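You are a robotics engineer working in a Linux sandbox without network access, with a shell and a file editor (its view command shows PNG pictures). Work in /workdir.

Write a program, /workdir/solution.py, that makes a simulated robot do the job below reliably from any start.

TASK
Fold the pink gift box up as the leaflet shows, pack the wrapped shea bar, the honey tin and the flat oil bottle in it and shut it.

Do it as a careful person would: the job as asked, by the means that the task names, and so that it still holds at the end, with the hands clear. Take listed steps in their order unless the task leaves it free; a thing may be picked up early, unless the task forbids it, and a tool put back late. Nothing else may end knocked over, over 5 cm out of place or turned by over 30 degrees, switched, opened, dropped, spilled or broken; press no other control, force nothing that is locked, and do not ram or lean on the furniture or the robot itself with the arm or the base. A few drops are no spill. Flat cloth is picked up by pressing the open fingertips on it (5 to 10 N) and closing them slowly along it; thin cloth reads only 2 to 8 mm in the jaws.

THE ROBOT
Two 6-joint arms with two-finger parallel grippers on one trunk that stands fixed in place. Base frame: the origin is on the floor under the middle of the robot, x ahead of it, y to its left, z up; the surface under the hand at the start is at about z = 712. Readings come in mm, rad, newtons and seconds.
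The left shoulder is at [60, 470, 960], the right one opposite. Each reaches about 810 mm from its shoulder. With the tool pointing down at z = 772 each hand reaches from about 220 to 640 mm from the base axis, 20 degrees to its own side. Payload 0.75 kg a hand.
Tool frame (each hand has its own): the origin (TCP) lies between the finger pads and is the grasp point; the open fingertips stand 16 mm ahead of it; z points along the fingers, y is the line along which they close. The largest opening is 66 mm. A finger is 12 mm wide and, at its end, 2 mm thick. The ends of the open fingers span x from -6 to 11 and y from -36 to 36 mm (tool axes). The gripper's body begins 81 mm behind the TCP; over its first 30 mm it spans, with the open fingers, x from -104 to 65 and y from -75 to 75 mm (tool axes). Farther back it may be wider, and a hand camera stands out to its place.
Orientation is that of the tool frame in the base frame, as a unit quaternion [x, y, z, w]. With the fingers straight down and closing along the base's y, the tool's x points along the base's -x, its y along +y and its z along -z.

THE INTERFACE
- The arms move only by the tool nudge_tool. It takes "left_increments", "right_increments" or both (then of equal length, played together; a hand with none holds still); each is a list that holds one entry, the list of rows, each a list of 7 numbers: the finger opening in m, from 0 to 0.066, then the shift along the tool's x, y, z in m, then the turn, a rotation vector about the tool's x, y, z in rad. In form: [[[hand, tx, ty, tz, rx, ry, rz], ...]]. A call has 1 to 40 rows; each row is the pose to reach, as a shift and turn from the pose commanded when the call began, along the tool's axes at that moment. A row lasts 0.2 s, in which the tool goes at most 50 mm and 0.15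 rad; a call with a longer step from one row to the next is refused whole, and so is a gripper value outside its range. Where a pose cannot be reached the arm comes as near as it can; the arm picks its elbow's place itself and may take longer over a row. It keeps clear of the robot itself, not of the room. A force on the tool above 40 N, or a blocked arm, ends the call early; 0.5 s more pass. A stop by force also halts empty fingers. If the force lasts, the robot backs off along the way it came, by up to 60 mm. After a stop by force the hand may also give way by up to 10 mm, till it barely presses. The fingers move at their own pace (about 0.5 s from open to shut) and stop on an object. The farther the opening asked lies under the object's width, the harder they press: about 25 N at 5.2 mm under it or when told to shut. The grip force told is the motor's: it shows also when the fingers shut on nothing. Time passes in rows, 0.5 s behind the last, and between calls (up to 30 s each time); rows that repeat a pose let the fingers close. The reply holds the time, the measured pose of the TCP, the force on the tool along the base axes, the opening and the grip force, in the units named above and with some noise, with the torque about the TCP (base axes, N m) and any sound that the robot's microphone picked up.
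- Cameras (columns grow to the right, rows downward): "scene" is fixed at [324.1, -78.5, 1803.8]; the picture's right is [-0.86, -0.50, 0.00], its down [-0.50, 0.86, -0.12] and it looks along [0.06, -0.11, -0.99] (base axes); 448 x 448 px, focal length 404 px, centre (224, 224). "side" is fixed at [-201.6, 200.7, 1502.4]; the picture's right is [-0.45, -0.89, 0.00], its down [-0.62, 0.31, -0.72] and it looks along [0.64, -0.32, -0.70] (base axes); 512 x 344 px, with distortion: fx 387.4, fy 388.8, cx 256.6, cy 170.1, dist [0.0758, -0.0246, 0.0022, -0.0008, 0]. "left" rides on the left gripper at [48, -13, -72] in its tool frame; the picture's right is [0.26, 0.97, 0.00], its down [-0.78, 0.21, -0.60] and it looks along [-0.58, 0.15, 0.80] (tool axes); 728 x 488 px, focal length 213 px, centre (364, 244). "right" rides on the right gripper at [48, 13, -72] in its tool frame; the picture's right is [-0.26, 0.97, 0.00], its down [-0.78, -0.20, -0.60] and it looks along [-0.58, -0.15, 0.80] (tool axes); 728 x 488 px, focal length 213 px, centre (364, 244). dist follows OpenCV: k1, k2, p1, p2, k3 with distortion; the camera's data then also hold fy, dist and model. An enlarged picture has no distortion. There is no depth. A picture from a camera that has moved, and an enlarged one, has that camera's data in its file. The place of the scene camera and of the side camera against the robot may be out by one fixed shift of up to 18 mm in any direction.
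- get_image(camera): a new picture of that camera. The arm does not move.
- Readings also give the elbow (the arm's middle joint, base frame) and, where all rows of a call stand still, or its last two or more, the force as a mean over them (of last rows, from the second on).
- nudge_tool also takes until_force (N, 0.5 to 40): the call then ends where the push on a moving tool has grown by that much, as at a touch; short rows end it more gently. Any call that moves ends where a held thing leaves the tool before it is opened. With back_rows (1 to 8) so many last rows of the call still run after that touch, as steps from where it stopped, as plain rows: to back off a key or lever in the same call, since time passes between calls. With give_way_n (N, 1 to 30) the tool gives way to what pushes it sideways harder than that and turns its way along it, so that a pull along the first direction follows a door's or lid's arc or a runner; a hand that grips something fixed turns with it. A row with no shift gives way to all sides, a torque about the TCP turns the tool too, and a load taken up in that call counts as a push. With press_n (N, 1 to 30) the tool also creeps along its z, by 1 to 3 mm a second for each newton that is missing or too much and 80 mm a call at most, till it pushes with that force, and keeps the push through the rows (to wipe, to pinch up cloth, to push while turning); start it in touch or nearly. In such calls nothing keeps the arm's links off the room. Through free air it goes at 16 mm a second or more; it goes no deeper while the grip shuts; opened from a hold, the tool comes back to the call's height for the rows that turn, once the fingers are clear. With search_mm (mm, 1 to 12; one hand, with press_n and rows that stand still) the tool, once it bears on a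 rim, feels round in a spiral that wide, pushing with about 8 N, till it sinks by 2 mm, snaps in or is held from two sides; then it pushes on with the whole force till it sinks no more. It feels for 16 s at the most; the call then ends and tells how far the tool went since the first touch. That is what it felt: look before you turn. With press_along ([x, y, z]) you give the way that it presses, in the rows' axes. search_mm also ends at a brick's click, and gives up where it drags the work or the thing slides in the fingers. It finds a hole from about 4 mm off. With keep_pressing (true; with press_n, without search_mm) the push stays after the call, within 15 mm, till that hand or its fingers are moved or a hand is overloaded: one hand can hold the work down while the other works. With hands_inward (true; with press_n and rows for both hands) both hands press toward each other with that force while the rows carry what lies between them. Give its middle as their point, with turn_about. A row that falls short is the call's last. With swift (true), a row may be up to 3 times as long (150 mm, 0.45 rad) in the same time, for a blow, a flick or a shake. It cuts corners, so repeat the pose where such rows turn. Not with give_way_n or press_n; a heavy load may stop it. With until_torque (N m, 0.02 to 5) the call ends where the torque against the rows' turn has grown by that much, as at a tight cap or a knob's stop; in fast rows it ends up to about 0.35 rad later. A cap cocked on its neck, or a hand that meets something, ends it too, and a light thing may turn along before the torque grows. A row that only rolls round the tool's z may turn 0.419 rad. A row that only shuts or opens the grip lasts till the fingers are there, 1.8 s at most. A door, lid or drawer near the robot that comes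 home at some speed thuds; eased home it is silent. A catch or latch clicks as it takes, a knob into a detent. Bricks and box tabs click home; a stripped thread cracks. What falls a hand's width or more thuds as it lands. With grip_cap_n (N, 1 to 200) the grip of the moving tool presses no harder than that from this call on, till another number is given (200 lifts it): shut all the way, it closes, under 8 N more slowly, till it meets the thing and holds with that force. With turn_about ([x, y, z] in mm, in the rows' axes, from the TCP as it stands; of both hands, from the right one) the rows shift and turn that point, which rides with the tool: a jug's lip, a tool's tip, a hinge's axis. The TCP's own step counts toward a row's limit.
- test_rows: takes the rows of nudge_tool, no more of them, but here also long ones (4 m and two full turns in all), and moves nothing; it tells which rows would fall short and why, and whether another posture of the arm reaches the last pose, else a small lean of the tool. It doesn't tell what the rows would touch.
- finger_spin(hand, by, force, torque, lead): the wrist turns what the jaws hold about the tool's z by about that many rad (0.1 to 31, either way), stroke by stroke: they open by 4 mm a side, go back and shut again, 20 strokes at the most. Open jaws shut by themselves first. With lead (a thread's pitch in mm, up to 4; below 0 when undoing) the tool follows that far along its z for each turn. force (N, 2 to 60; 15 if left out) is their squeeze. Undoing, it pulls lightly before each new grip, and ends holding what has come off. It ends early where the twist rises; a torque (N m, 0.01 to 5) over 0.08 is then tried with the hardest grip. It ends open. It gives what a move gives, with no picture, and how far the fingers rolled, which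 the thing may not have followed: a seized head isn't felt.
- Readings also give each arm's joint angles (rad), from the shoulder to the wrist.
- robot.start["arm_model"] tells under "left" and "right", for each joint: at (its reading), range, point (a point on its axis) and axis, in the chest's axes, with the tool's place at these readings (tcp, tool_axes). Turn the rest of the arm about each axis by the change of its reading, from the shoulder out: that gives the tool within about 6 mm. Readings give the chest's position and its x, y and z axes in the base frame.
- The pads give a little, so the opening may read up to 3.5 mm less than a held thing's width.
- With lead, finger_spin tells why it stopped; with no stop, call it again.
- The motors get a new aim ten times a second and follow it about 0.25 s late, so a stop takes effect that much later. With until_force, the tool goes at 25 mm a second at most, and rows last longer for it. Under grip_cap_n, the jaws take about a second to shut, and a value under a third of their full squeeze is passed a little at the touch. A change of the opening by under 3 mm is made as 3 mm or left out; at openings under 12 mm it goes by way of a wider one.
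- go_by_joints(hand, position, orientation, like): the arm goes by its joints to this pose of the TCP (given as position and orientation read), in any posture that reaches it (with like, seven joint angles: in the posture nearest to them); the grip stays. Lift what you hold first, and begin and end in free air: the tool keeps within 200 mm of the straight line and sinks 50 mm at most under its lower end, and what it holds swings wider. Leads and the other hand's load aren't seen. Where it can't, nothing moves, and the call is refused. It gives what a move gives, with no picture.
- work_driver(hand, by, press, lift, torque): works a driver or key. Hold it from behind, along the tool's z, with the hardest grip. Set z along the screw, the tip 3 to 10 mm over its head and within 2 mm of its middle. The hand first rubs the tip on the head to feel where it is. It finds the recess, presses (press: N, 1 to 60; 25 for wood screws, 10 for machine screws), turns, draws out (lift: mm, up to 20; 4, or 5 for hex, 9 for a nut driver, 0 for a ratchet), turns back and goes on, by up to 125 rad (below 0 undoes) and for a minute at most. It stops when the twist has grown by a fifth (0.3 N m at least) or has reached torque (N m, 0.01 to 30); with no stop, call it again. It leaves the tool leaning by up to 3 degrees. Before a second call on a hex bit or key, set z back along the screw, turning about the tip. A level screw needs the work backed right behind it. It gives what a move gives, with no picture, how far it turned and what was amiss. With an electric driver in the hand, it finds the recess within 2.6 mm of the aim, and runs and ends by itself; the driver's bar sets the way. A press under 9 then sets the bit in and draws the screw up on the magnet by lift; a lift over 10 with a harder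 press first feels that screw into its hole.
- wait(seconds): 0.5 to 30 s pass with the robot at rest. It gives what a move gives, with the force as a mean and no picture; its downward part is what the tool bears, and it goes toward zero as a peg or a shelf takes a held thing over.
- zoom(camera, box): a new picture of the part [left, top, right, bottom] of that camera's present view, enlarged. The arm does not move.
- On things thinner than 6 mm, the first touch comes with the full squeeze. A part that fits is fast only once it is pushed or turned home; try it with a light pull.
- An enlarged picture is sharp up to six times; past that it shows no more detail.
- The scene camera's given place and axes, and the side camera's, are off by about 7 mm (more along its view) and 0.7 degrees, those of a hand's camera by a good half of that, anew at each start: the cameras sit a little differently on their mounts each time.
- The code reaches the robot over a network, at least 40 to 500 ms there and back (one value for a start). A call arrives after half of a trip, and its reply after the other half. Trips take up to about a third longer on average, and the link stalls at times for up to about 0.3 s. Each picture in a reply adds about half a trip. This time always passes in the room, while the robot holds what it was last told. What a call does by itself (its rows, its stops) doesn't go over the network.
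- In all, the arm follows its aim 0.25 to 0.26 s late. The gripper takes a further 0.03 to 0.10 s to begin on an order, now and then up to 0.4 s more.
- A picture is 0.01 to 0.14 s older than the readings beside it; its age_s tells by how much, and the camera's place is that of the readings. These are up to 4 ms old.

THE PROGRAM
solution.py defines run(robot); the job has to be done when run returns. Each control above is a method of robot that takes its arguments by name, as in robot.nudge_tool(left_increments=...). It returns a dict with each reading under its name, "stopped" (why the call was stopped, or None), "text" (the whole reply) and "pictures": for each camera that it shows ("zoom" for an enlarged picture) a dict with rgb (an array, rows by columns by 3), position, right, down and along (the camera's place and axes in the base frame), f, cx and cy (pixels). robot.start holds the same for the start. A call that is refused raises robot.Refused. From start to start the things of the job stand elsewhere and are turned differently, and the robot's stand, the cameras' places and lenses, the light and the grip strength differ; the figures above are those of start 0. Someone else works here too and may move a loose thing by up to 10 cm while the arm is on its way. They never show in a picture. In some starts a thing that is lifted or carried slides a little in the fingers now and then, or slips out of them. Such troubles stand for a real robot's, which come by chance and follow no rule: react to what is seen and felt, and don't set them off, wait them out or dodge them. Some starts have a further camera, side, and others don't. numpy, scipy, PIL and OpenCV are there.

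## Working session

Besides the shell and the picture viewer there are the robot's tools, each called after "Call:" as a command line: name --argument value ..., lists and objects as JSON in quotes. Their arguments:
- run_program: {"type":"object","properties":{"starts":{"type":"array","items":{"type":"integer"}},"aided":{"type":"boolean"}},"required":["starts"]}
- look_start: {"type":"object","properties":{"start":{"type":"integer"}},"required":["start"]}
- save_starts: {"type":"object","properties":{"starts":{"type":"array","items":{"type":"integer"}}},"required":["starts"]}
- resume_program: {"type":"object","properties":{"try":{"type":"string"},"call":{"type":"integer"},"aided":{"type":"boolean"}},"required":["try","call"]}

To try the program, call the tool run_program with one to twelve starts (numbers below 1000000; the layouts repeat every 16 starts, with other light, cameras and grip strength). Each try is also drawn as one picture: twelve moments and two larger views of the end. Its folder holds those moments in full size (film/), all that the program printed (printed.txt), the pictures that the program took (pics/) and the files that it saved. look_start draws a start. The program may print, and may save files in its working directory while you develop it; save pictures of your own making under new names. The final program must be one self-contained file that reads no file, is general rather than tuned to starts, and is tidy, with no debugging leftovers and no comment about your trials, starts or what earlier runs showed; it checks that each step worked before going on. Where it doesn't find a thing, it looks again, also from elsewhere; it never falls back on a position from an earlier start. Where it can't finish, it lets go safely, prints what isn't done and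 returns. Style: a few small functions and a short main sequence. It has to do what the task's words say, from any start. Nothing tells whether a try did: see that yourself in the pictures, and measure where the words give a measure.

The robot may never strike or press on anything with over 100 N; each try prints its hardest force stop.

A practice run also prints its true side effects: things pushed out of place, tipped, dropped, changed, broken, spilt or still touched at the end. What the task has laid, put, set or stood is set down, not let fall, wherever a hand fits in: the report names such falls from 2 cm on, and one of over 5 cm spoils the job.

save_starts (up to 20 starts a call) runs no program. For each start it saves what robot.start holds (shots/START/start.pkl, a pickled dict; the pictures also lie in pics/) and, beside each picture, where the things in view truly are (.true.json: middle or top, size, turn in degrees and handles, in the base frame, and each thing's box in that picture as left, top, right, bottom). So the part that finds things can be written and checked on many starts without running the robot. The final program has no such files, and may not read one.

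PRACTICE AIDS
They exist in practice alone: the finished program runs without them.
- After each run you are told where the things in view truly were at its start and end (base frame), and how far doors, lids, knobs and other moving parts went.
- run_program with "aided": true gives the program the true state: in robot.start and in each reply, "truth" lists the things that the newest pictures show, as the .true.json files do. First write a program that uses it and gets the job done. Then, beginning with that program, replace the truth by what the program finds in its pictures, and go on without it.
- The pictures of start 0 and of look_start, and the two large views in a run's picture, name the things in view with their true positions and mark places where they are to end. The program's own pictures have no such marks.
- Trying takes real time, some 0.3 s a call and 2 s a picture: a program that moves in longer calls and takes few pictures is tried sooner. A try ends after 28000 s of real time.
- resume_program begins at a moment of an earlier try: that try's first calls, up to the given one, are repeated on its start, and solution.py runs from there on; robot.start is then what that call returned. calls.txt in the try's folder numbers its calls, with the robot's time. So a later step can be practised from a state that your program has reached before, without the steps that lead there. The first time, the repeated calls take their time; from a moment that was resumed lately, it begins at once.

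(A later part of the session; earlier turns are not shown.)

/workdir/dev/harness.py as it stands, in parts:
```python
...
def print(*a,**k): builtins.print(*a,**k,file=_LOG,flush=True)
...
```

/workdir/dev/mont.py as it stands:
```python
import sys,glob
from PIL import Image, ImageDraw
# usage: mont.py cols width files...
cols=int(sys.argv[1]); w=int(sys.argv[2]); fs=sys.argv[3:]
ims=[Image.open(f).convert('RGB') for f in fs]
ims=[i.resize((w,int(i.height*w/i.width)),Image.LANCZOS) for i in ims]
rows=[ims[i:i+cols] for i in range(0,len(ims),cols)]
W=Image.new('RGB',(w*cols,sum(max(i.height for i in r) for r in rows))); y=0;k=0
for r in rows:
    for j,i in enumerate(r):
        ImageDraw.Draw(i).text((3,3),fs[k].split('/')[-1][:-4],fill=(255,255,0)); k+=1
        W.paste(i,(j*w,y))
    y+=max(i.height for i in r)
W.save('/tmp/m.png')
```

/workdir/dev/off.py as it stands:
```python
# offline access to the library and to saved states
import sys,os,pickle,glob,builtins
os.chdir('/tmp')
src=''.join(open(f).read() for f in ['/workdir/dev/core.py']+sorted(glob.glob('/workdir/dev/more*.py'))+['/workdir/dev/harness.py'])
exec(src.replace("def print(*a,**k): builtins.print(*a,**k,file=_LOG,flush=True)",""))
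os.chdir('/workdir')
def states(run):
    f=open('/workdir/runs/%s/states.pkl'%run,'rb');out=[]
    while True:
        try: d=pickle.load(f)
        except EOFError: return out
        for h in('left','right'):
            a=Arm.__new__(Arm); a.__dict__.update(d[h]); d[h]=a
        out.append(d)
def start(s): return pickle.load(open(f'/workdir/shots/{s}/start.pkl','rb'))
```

View /tmp/m.png

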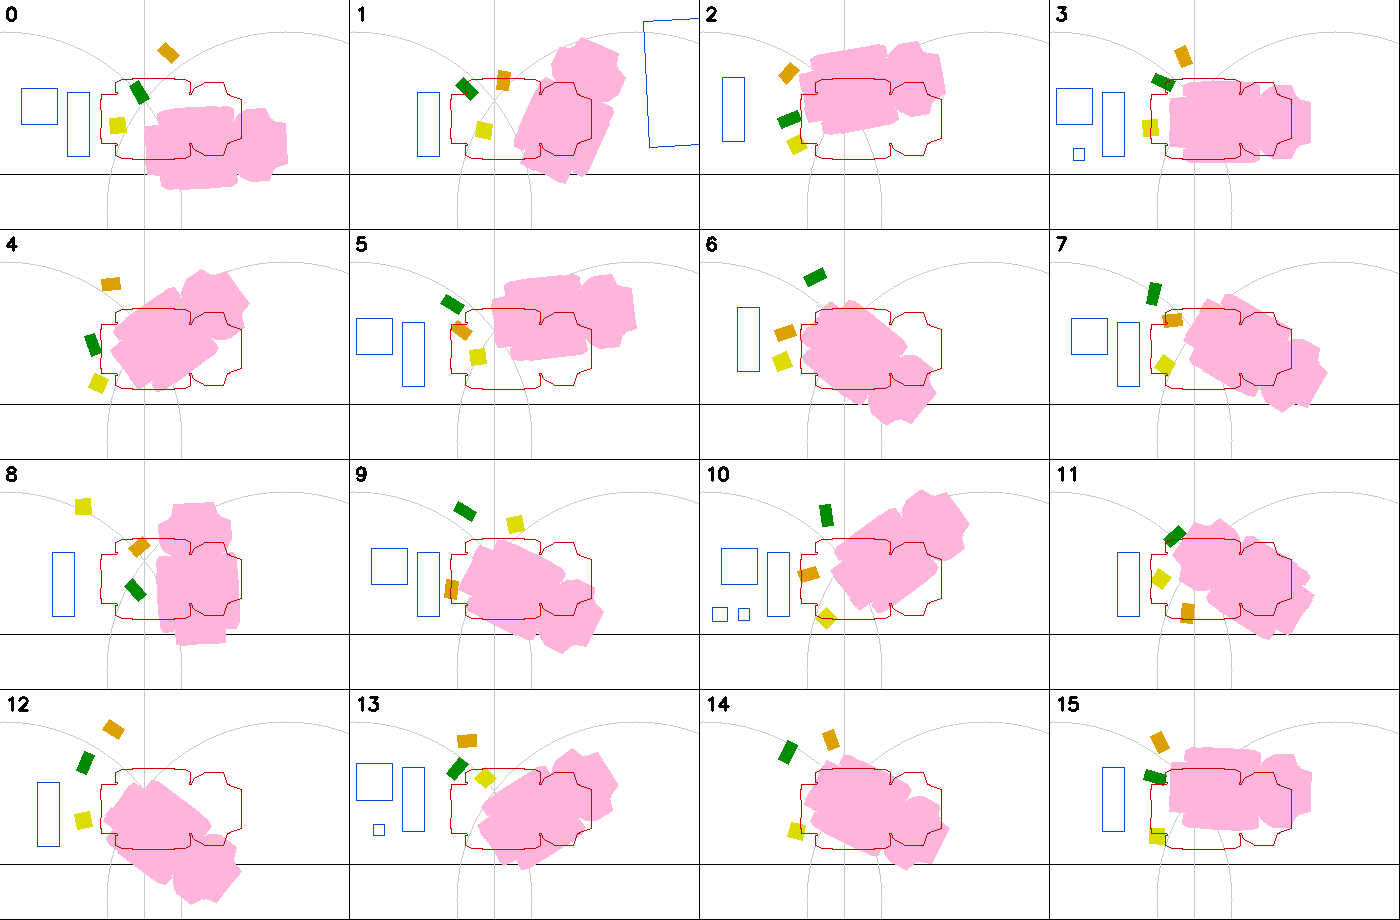

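```bash
cd /workdir; python3 dev/mont.py 4 480 $(for s in 0 1 2 3 4 5 6 7 8 9 10 11 12 13 14 15; do echo shots/$s/pics/000_left.png; done); cat dev/tools.py
```

```text
import json,numpy as np,cv2
from PIL import Image
def load(p):
    c=json.load(open(p.replace('.png','.json')))
    for k in('position','right','down','along'): c[k]=np.array(c[k],float)
    c['rgb']=np.array(Image.open(p).convert('RGB')); return c
def project(c,P):
    d=np.asarray(P,float)-c['position']; z=d@c['along']
    return np.stack([c['cx']+c['f']*(d@c['right'])/z,c['cy']+c['f']*(d@c['down'])/z],-1)
```

View /tmp/m.png

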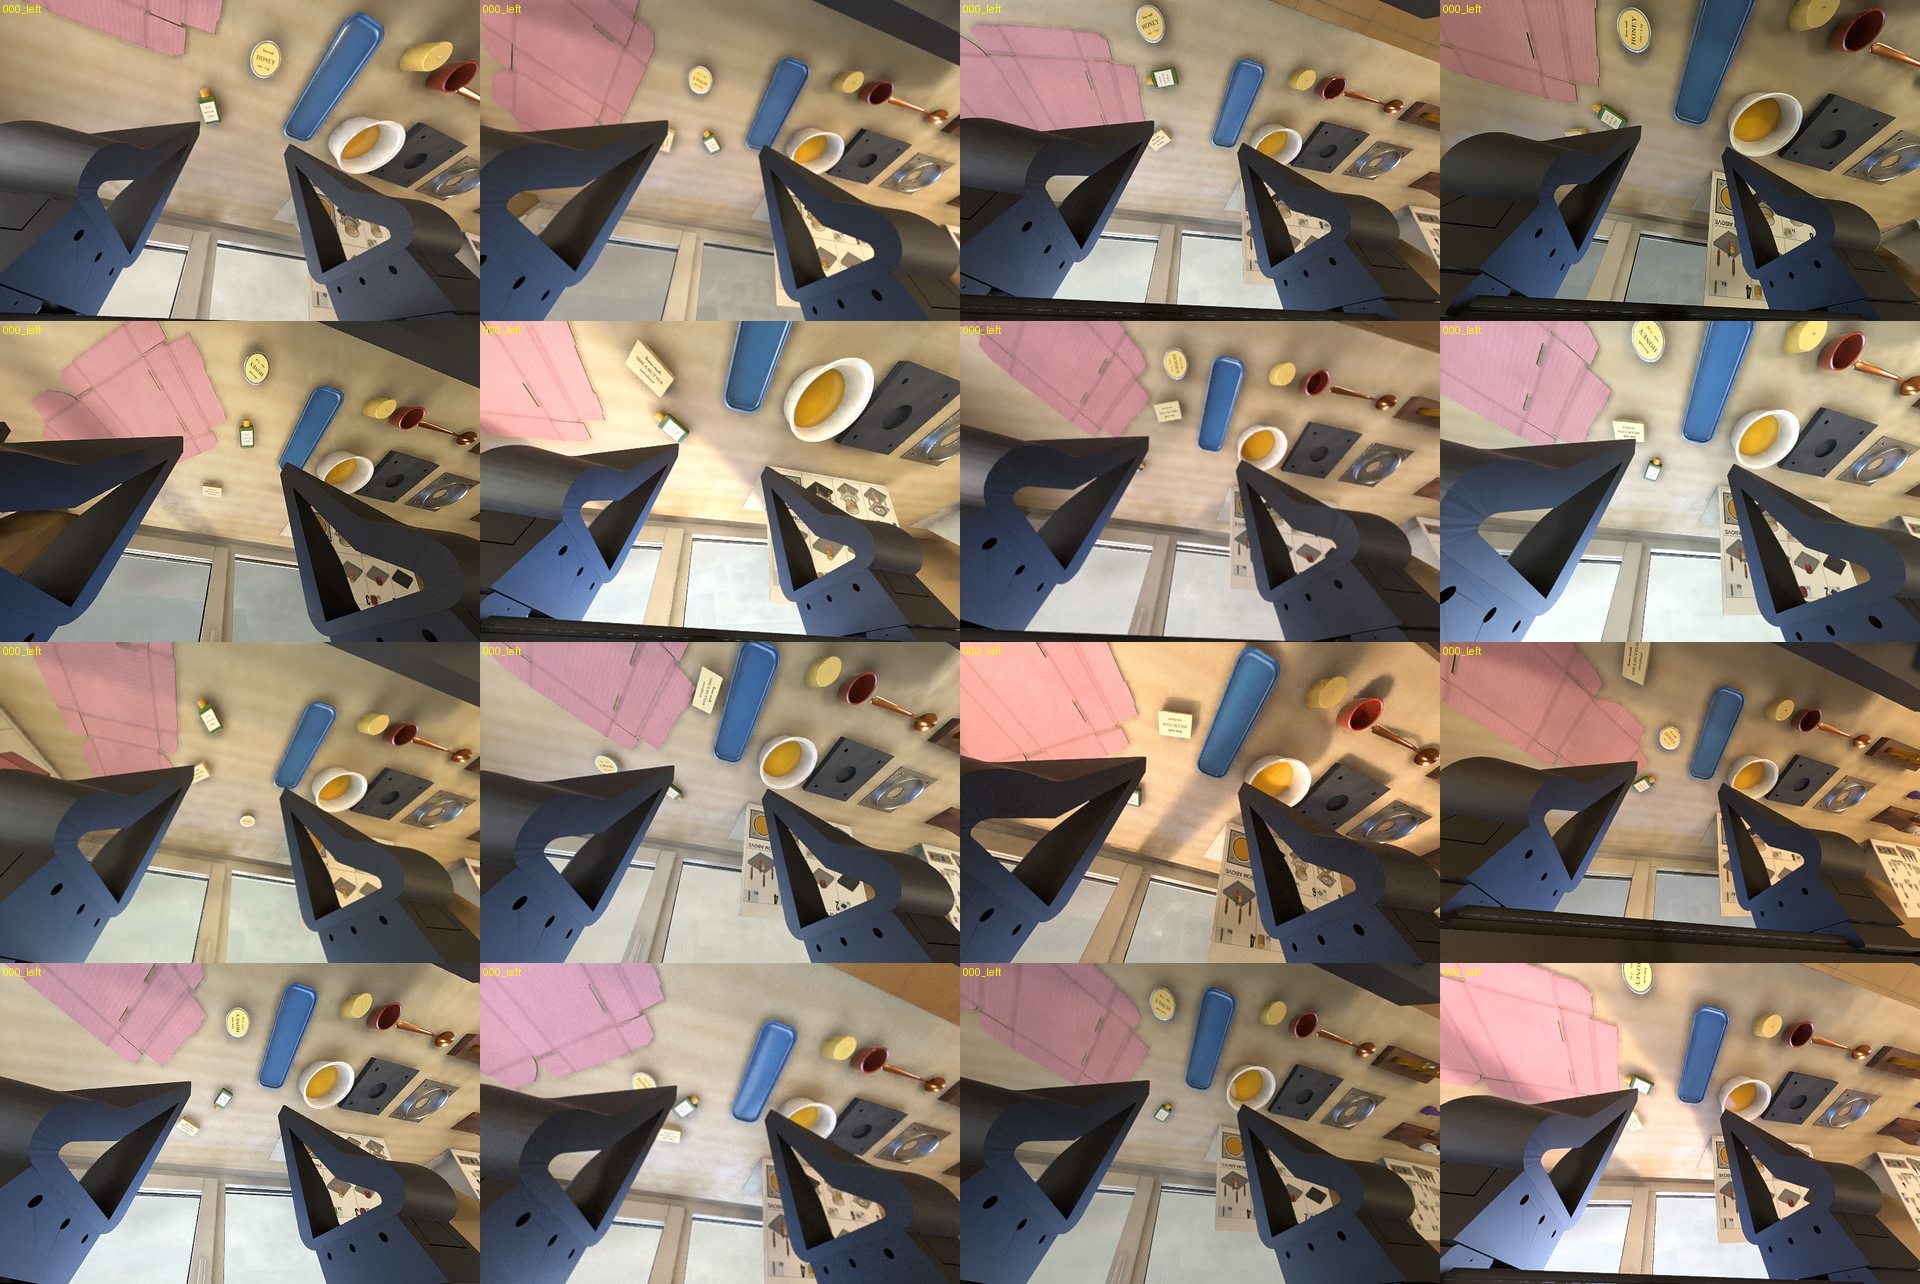

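```bash
cd /workdir; ls runs/006_start15/pics/*.png | wc -l; python3 dev/mont.py 4 400 $(ls runs/006_start15/pics/*_left.png | sed -n '2p;5p;9p;14p') $(ls runs/006_start15/pics/*_right.png | sed -n '2p;5p;9p;14p'); python3 - <<'E'
import sys;sys.path.insert(0,'dev')
from off import *
for s in range(16):
    S=start(s);c=S['pictures']['scene'];h=S['pictures']['left']
    R=Rotation.from_quat(S['left_orientation']).as_matrix()
    print(s,c['position'].round(),np.round(c['along']*100),round(c['f']),c['rgb'].shape[:2],'dist' in c,'| hand',((h['position']-S['left_position'])@R).round(),np.round(h['along']@R*100),round(h['f']),h['rgb'].shape[:2],'dist' in h,'dist' in S['pictures']['right'],round(S['left_position'][2]),S['chest position'][2],round(S['arm_model']['left']['point'][1][1]))
print(h.keys())
E
```

```text
58
0 [ 324.  -78. 1804.] [  6. -11. -99.] 404 (448, 448) False | hand [ 48. -12. -73.] [-58.  15.  80.] 213 (488, 728) False False 940 960.1 470
1 [ 536.   25. 1789.] [-10. -13. -99.] 417 (448, 448) False | hand [ 48. -14. -72.] [-58.  15.  80.] 213 (488, 728) False False 998 959.8 470
2 [ 652.  237. 1738.] [-27. -23. -93.] 351 (448, 448) False | hand [ 49. -13. -72.] [-58.  15.  80.] 213 (488, 728) False False 1008 960.0 470
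3 [ 528.  -46. 1804.] [-11.  -6. -99.] 372 (448, 448) False | hand [ 49. -13. -73.] [-58.  15.  80.] 213 (488, 728) False False 939 959.8 470
4 [ 664.   39. 1768.] [-22.  -6. -97.] 339 (448, 448) False | hand [ 47. -13. -73.] [-58.  15.  80.] 213 (488, 728) False False 1016 960.0 470
5 [ 574.   98. 2142.] [ -5. -14. -99.] 497 (448, 448) False | hand [ 48. -12. -73.] [-58.  15.  80.] 213 (488, 728) False False 946 960.0 470
6 [ 442.  264. 1748.] [  0. -27. -96.] 344 (448, 448) False | hand [ 49. -14. -72.] [-58.  15.  80.] 213 (488, 728) False False 1041 959.9 470
7 [  89.  -35. 1779.] [ 34.  -3. -94.] 360 (448, 448) False | hand [ 48. -12. -72.] [-58.  15.  80.] 213 (488, 728) False False 972 960.1 470
8 [ 492.  155. 1706.] [-11. -25. -96.] 427 (448, 448) False | hand [ 49. -13. -72.] [-58.  15.  80.] 213 (488, 728) False False 1018 959.9 470
9 [  31.   99. 2108.] [ 35. -16. -92.] 510 (448, 448) False | hand [ 49. -13. -73.] [-58.  15.  80.] 213 (488, 728) False False 1004 960.0 470
10 [ 293.   17. 1802.] [ 10.  -8. -99.] 361 (448, 448) False | hand [ 48. -14. -72.] [-58.  15.  80.] 213 (488, 728) False False 955 960.0 470
11 [ 235.  -37. 1825.] [ 24.  -4. -97.] 372 (448, 448) False | hand [ 48. -13. -72.] [-58.  15.  80.] 213 (488, 728) False False 1013 959.8 470
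12 [ 189.   53. 1808.] [ 28.  -7. -96.] 357 (448, 448) False | hand [ 48. -12. -72.] [-58.  15.  80.] 213 (488, 728) False False 1022 960.0 470
13 [ 684.   94. 1720.] [-28. -19. -94.] 368 (448, 448) False | hand [ 48. -13. -73.] [-58.  15.  80.] 213 (488, 728) False False 958 959.9 470
14 [ 523.   32. 1814.] [-11.  -7. -99.] 328 (448, 448) False | hand [ 48. -13. -72.] [-58.  15.  80.] 213 (488, 728) False False 1032 960.0 470
15 [ 628.  -34. 1804.] [-18.  -3. -98.] 345 (448, 448) False | hand [ 48. -13. -72.] [-58.  15.  80.] 213 (488, 728) False False 996 959.9 470
dict_keys(['position', 'right', 'down', 'along', 'f', 'cx', 'cy', 'age_s', 'rgb'])
```

View /tmp/m.png

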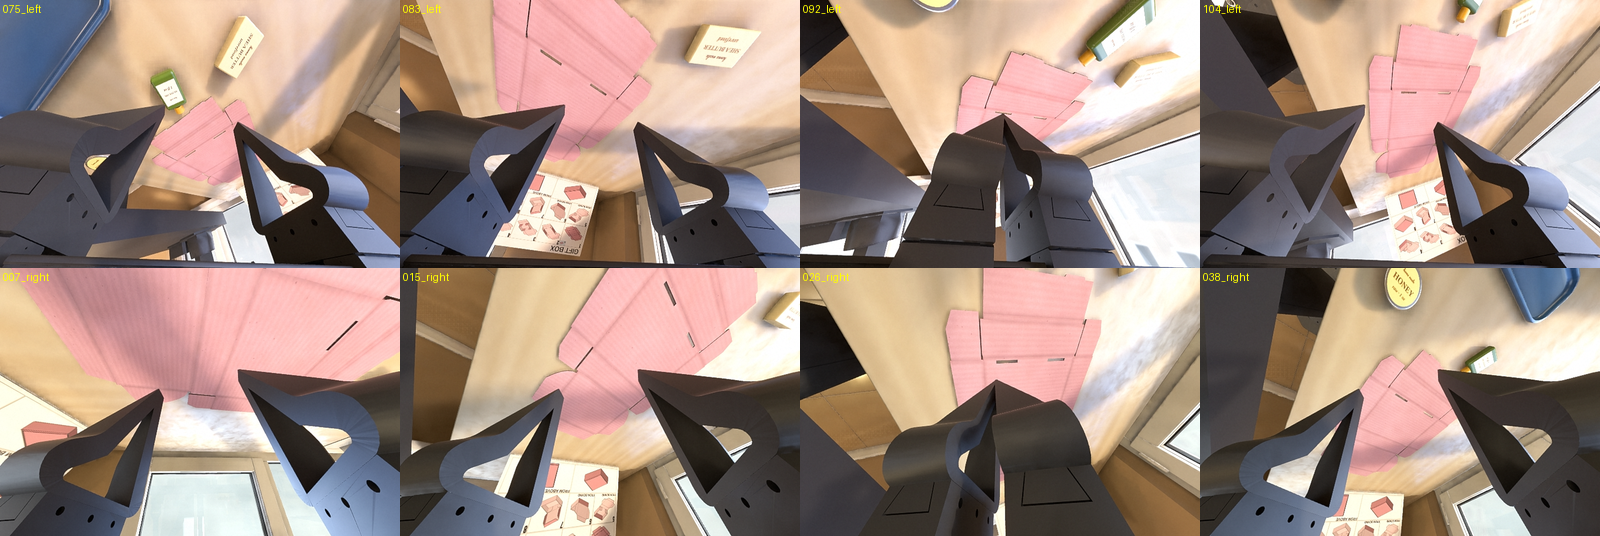

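```bash
cd /workdir; ls; ls dev; wc -l dev/*.py; cat dev/core.py
```

```text
__pycache__
dev
pics
runs
shots
solution.py
start0
b.sh
cal1.py
cal2.py
cal3.py
core.py
fr.py
harness.py
kin.py
l.sh
lay.py
lib0.py
mont.py
more1.py
more2.py
more3.py
off.py
pnp.py
tools.py
   16 dev/cal1.py
   33 dev/cal2.py
   24 dev/cal3.py
  272 dev/core.py
   20 dev/fr.py
   64 dev/harness.py
   27 dev/kin.py
   26 dev/lay.py
   76 dev/lib0.py
   14 dev/mont.py
   80 dev/more1.py
  152 dev/more2.py
    9 dev/more3.py
   15 dev/off.py
   49 dev/pnp.py
    9 dev/tools.py
  886 total
import re

import cv2
import numpy as np
from scipy.ndimage import map_coordinates
from scipy.spatial.transform import Rotation

UP = np.array([0.0, 0.0, 1.0])
TIP = np.array([3.0, 0.0, 16.0])  # middle of the shut fingertips, tool frame
BODY = np.array([[x, side * y, -81] for x, y in ((-104, 30), (-20, 75), (20, 75), (65, 30)) for side in (-1, 1)])
TRUNK = (180, 840)  # the robot's own body lies behind this x and below this z
JOINTS = [0, 1, 3, 4, 5, 6]
DEAD_BAND = np.radians([0.27, 0.13, 0.19, 0.14, 0.1, 0.33])  # lag of each unloaded joint through friction
STIFFNESS = 1000 * np.array([70, 265, 210, 78, 55, 10])  # of each joint, N mm per rad


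def unit(v):
    v = np.asarray(v, float)
    return v / np.linalg.norm(v)


def turn(rotvec):
    return cv2.Rodrigues(np.asarray(rotvec, float))[0]


def turn_of(R):
    return Rotation.from_matrix(R).as_rotvec()


def spin(axis, degrees):
    return turn(unit(axis) * np.radians(degrees))


def axes(z, y):
    z = unit(z)
    y = unit(y - z * (z @ y))
    return np.column_stack([np.cross(y, z), y, z])


def lean(azimuth, tilt, roll=0.0):
    """Tool pointing down with its wrist leaning towards an azimuth; at roll 0 the jaws close across the lean."""
    u = spin(UP, azimuth)[:, 0]
    t = np.radians(tilt)
    return axes(-u * np.sin(t) - UP * np.cos(t), np.cross(u, UP)) @ spin(UP, roll)


def swung(pose, point, axis, degrees, grip=None):
    """A pose turned about a line."""
    R = spin(axis, degrees)
    return point + R @ (pose[0] - point), R @ pose[1], pose[2] if grip is None else grip


def rows_between(a, b, shift, angle):
    """How many steps of at most that shift and angle lead from one pose to another."""
    return int(max(np.linalg.norm(b[0] - a[0]) / shift, np.linalg.norm(turn_of(b[1] @ a[1].T)) / angle)) + 1


def between(a, b, steps):
    """Evenly spaced poses after a, up to b."""
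    swing = turn_of(b[1] @ a[1].T)
    return [(a[0] + (b[0] - a[0]) * t, turn(swing * t) @ a[1], b[2]) for t in np.arange(1, steps + 1) / steps]


class Arm:
    """One arm: its kinematics, the error of its readings and the pose it was last told."""

    def __init__(self, name, start):
        model = start["arm_model"][name]
        chest = np.array(start["chest position"], float)
        self.name = name
        self.side = 1 if name == "left" else -1
        self.rest = np.array(model["at"])[JOINTS]
        self.range = np.array(model["range"])[JOINTS] + [0.04, -0.04]
        self.range[[2, 4], 0] = 0.22  # clear of the stretched elbow and of the straight wrist
        self.points = np.array(model["point"])[JOINTS] + chest
        self.axes = np.array([unit(model["axis"][j]) for j in JOINTS])
        self.tcp = np.array(model["tcp"]) + chest
        self.tool = Rotation.from_matrix(np.array(model["tool_axes"]).T).as_matrix()
        self.error = np.zeros(18)  # joint zeros, base shift and turn, camera shift and turn
        self.update(start)
        self.push = np.zeros(3)  # force that the fingertips are to exert
        self.aim = (None, None, 66.0)
        self.rest_here()

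    def update(self, reply):
        self.read = (np.array(reply[self.name + "_position"], float),
                     Rotation.from_quat(reply[self.name + "_orientation"]).as_matrix())
        self.q = np.array(reply[self.name + "_joint angles"])[JOINTS]
        self.width = reply[self.name + "_gripper_width"]
        self.squeeze = reply[self.name + "_gripper_force"]
        self.force = np.array(reply[self.name + "_force"], float)

    def chain(self, q):
        """TCP, tool axes, and a point and the direction of each joint's axis."""
        R, shift, points, directions = np.eye(3), np.zeros(3), [], []
        for point, axis, angle in zip(self.points, self.axes, q - self.rest):
            points.append(R @ point + shift)
            directions.append(R @ axis)
            step = turn(axis * angle)
            shift = shift + R @ (point - step @ point)
            R = R @ step
        return R @ self.tcp + shift, R @ self.tool, np.array(points), np.array(directions)

    def effect(self, q, point):
        """How joint angles and a shift and turn of the arm's base move a point that rides on the tool."""
        _, _, points, directions = self.chain(q)
        eye = np.eye(3)
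        return np.block([[np.cross(directions, point - points).T, eye, np.cross(eye, point - points[1]).T],
                         [directions.T, 0 * eye, eye]])

    def true_chain(self, q):
        p, R, points, directions = self.chain(q + self.error[:6])
        tilt = turn(self.error[9:12])
        return tilt @ (p - points[1]) + points[1] + self.error[6:9], tilt @ R, points, directions

    def corrected(self, read, q):
        """The true TCP and tool axes behind a reading."""
        p, R = self.chain(q)[:2]
        true_p, true_R = self.true_chain(q)[:2]
        return read[0] + true_p - p, true_R @ R.T @ read[1]

    def pose(self):
        """Where the fingertips truly are, and the tool's axes."""
        p, R = self.corrected(self.read, self.q)
        return p + R @ TIP, R

    def solve(self, tip, R, q, bounded=False):
        """Joint angles near q that put the fingertips there, and by how much they miss.

        Bounded, the joints keep inside their ranges, and the tool rather leans than misses its place."""
        low, high = self.range.T if bounded else (-9, 9)
        weight = 30 if bounded else 200
        for _ in range(40):
            q = np.clip(q, low, high)
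            p, now, points, directions = self.true_chain(q)
            p = p + now @ TIP
            miss = np.r_[tip - p, weight * turn_of(R @ now.T)]
            J = np.vstack([np.cross(directions, p - points).T, weight * directions.T])
            J = J * ~((q <= low) & (miss @ J < 0) | (q >= high) & (miss @ J > 0))
            step = np.linalg.solve(J.T @ J + 9 * np.eye(6), J.T @ miss)
            if np.abs(step).max() < 5e-5:
                break
            q = q + step * min(1, 0.4 / np.abs(step).max())
        return np.clip(q, low, high), np.linalg.norm(miss)

    def posture(self, tip, R):
        """Joint angles for a pose, elbow up and with the wrist unwound."""
        away = tip - 216 * R[:, 2] - self.points[1]
        ahead = self.tcp - self.points[1]
        waist = self.rest[0] + np.arctan2(away[1], away[0]) - np.arctan2(ahead[1], ahead[0])
        q = np.array([waist, 0.6, 1.2, 0.0, 1.2, 0.0])
        q[5] = turn_of(self.chain(q)[1].T @ R)[2] * np.sign(self.axes[5] @ self.tool[:, 2])
        q = self.solve(tip, R, q)[0]
        return (q + np.pi) % (2 * np.pi) - np.pi

    def room(self, path):
        """How far, in rad, a path keeps from the ends of the joints' ranges; below zero if it is out of reach."""
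        q, least = self.posture(*path[0][:2]), np.inf
        for tip, R, _ in path:
            q, miss = self.solve(tip, R, q)
            body = tip + (BODY - TIP) @ R.T
            clear = np.maximum(body[:, 0] - TRUNK[0], body[:, 2] - TRUNK[1]).min() / 100
            least = min(least, (q - self.range[:, 0]).min(), (self.range[:, 1] - q).min(), 1 - miss, clear)
        return least

    def sag(self, q):
        """How far each joint gives under the arm's own weight."""
        p, R, points, directions = self.chain(q)
        weights = ((points[2], 9.1, 2), (points[4], 4.9, 3), (p - 90 * R[:, 2] - 2 * R[:, 0], 2.6, 6))
        return sum((np.cross(at - points, -weight * UP) * directions).sum(1) * (np.arange(6) < borne)
                   for at, weight, borne in weights) / STIFFNESS

    def rest_here(self):
        """Guesses from the readings what the motors aim at, as is needed after a stop."""
        self.told, self.sure = self.chain(self.q - self.sag(self.q))[:2], False
        self.aim_q, self.lag, self.strain = self.q, np.zeros(6), np.zeros(6)
        self.aim = (*self.pose(), self.aim[2])

    def line(self, tip=None, R=None, grip=None, speed=30, start=None):
        """Evenly spaced poses from the present aim (or from start) to a new one."""
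        start = start or self.aim
        end = [old if new is None else new for old, new in zip(start, (tip, R, grip))]
        return between(start, end, rows_between(start, end, speed, min(0.11, speed / 100)))

    def commands(self, path):
        """The poses to tell the motors so that the fingertips follow a path in spite of errors and friction."""
        out = []
        for tip, R, grip in path:
            q, miss = self.solve(tip, R, self.aim_q)
            if miss > 1 or (np.minimum(q - self.range[:, 0], self.range[:, 1] - q) < 0).any():
                q = self.solve(tip, R, self.aim_q, bounded=True)[0]
            strain = self.effect(q, tip)[:3, :6].T @ self.push / STIFFNESS
            self.lag = np.clip(self.lag + (q + strain - self.aim_q - self.strain) / np.radians(0.15), -1, 1)
            self.aim_q, self.strain = q, strain
            sag = self.sag(q)
            out.append((*self.chain(q + strain - sag + self.lag * (DEAD_BAND + 0.56 * np.abs(sag)))[:2], grip))
        return out


class Rig:
    """Both arms and the cameras."""

    def __init__(self, robot):
        self.robot = robot
        self.left, self.right = Arm("left", robot.start), Arm("right", robot.start)
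        self.arms = (self.left, self.right)

    def call(self, tool, **arguments):
        reply = getattr(self.robot, tool)(**arguments)
        if "left_position" in reply:
            for arm in self.arms:
                arm.update(reply)
        return reply

    def play(self, paths, **options):
        """Runs the arms along their paths together; returns why they were stopped, if they were."""
        count = max(len(path) for path in paths.values())
        plans = {arm: arm.commands(path + path[-1:] * (count - len(path))) for arm, path in paths.items()}
        rows = {arm: [arm.told] for arm in paths}
        for step in range(count):
            parts = max(rows_between(rows[arm][-1], plans[arm][step], 48, 0.145) for arm in paths)
            for arm in paths:
                rows[arm] += between(rows[arm][-1], plans[arm][step], parts)
        for first in range(1, max(map(len, rows.values())), 40):
            for arm in paths:
                p0, R0 = arm.told[:2]
                options[arm.name + "_increments"] = [[
                    [float(np.clip(grip, 0, 66)) / 1000, *((p - p0) @ R0 / 1000).tolist(), *turn_of(R0.T @ R).tolist()]
                    for p, R, grip in rows[arm][first:first + 40]]]
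            reply = self.call("nudge_tool", **options)
            for arm in paths:
                arm.told, arm.aim = rows[arm][:first + 40][-1], paths[arm][-1]
                if f"{arm.name} hand out of reach" in reply["text"]:
                    arm.rest_here()
            self.after(paths, reply)
            if reply["stopped"]:
                for arm in self.arms:
                    arm.rest_here()
                return reply["stopped"]

    def after(self, paths, reply):
        pass

    def move(self, arm, tip=None, R=None, grip=None, speed=30, hold=0, **options):
        path = arm.line(tip, R, grip, speed)
        return self.play({arm: path + path[-1:] * hold}, **options)

    def resync(self, arm):
        """Gives the motors a known aim again, in free air."""
        if not arm.sure and arm.room([arm.aim]) > 0.1:
            p, R = arm.told[:2]
            self.call("go_by_joints", hand=arm.name, position=p.tolist(), like=np.insert(arm.q, 2, 0).tolist(),
                      orientation=Rotation.from_matrix(R).as_quat().tolist())
            arm.sure = True

    def travel(self, arm, tip, R, grip=None, over=None):
        """Goes up, across at a safe height while the wrist turns the way its joints allow, and down to a pose."""
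        over = max(arm.aim[0][2], tip[2]) if over is None else over
        start, end = np.r_[arm.aim[0][:2], max(over, arm.aim[0][2])], np.r_[tip[:2], max(over, tip[2])]
        grip = arm.aim[2] if grip is None else grip
        path = arm.line(start)
        q0, q1 = arm.solve(start, arm.aim[1], arm.aim_q)[0], arm.posture(end, R)
        steps = int(max(np.linalg.norm(end - start) / 35, np.abs(q1 - q0).max() / 0.12)) + 1
        for t in np.arange(1, steps + 1) / steps:
            p, M = arm.true_chain(q0 + (q1 - q0) * t)[:2]
            p = p + M @ TIP
            path.append((np.r_[p[:2], max(p[2], min(start[2], end[2]))], M, grip))
        if not arm.sure:
            self.play({arm: path})
            self.resync(arm)
            path = [arm.aim]
        return self.play({arm: path + arm.line(tip, R, start=path[-1], speed=20)})
```

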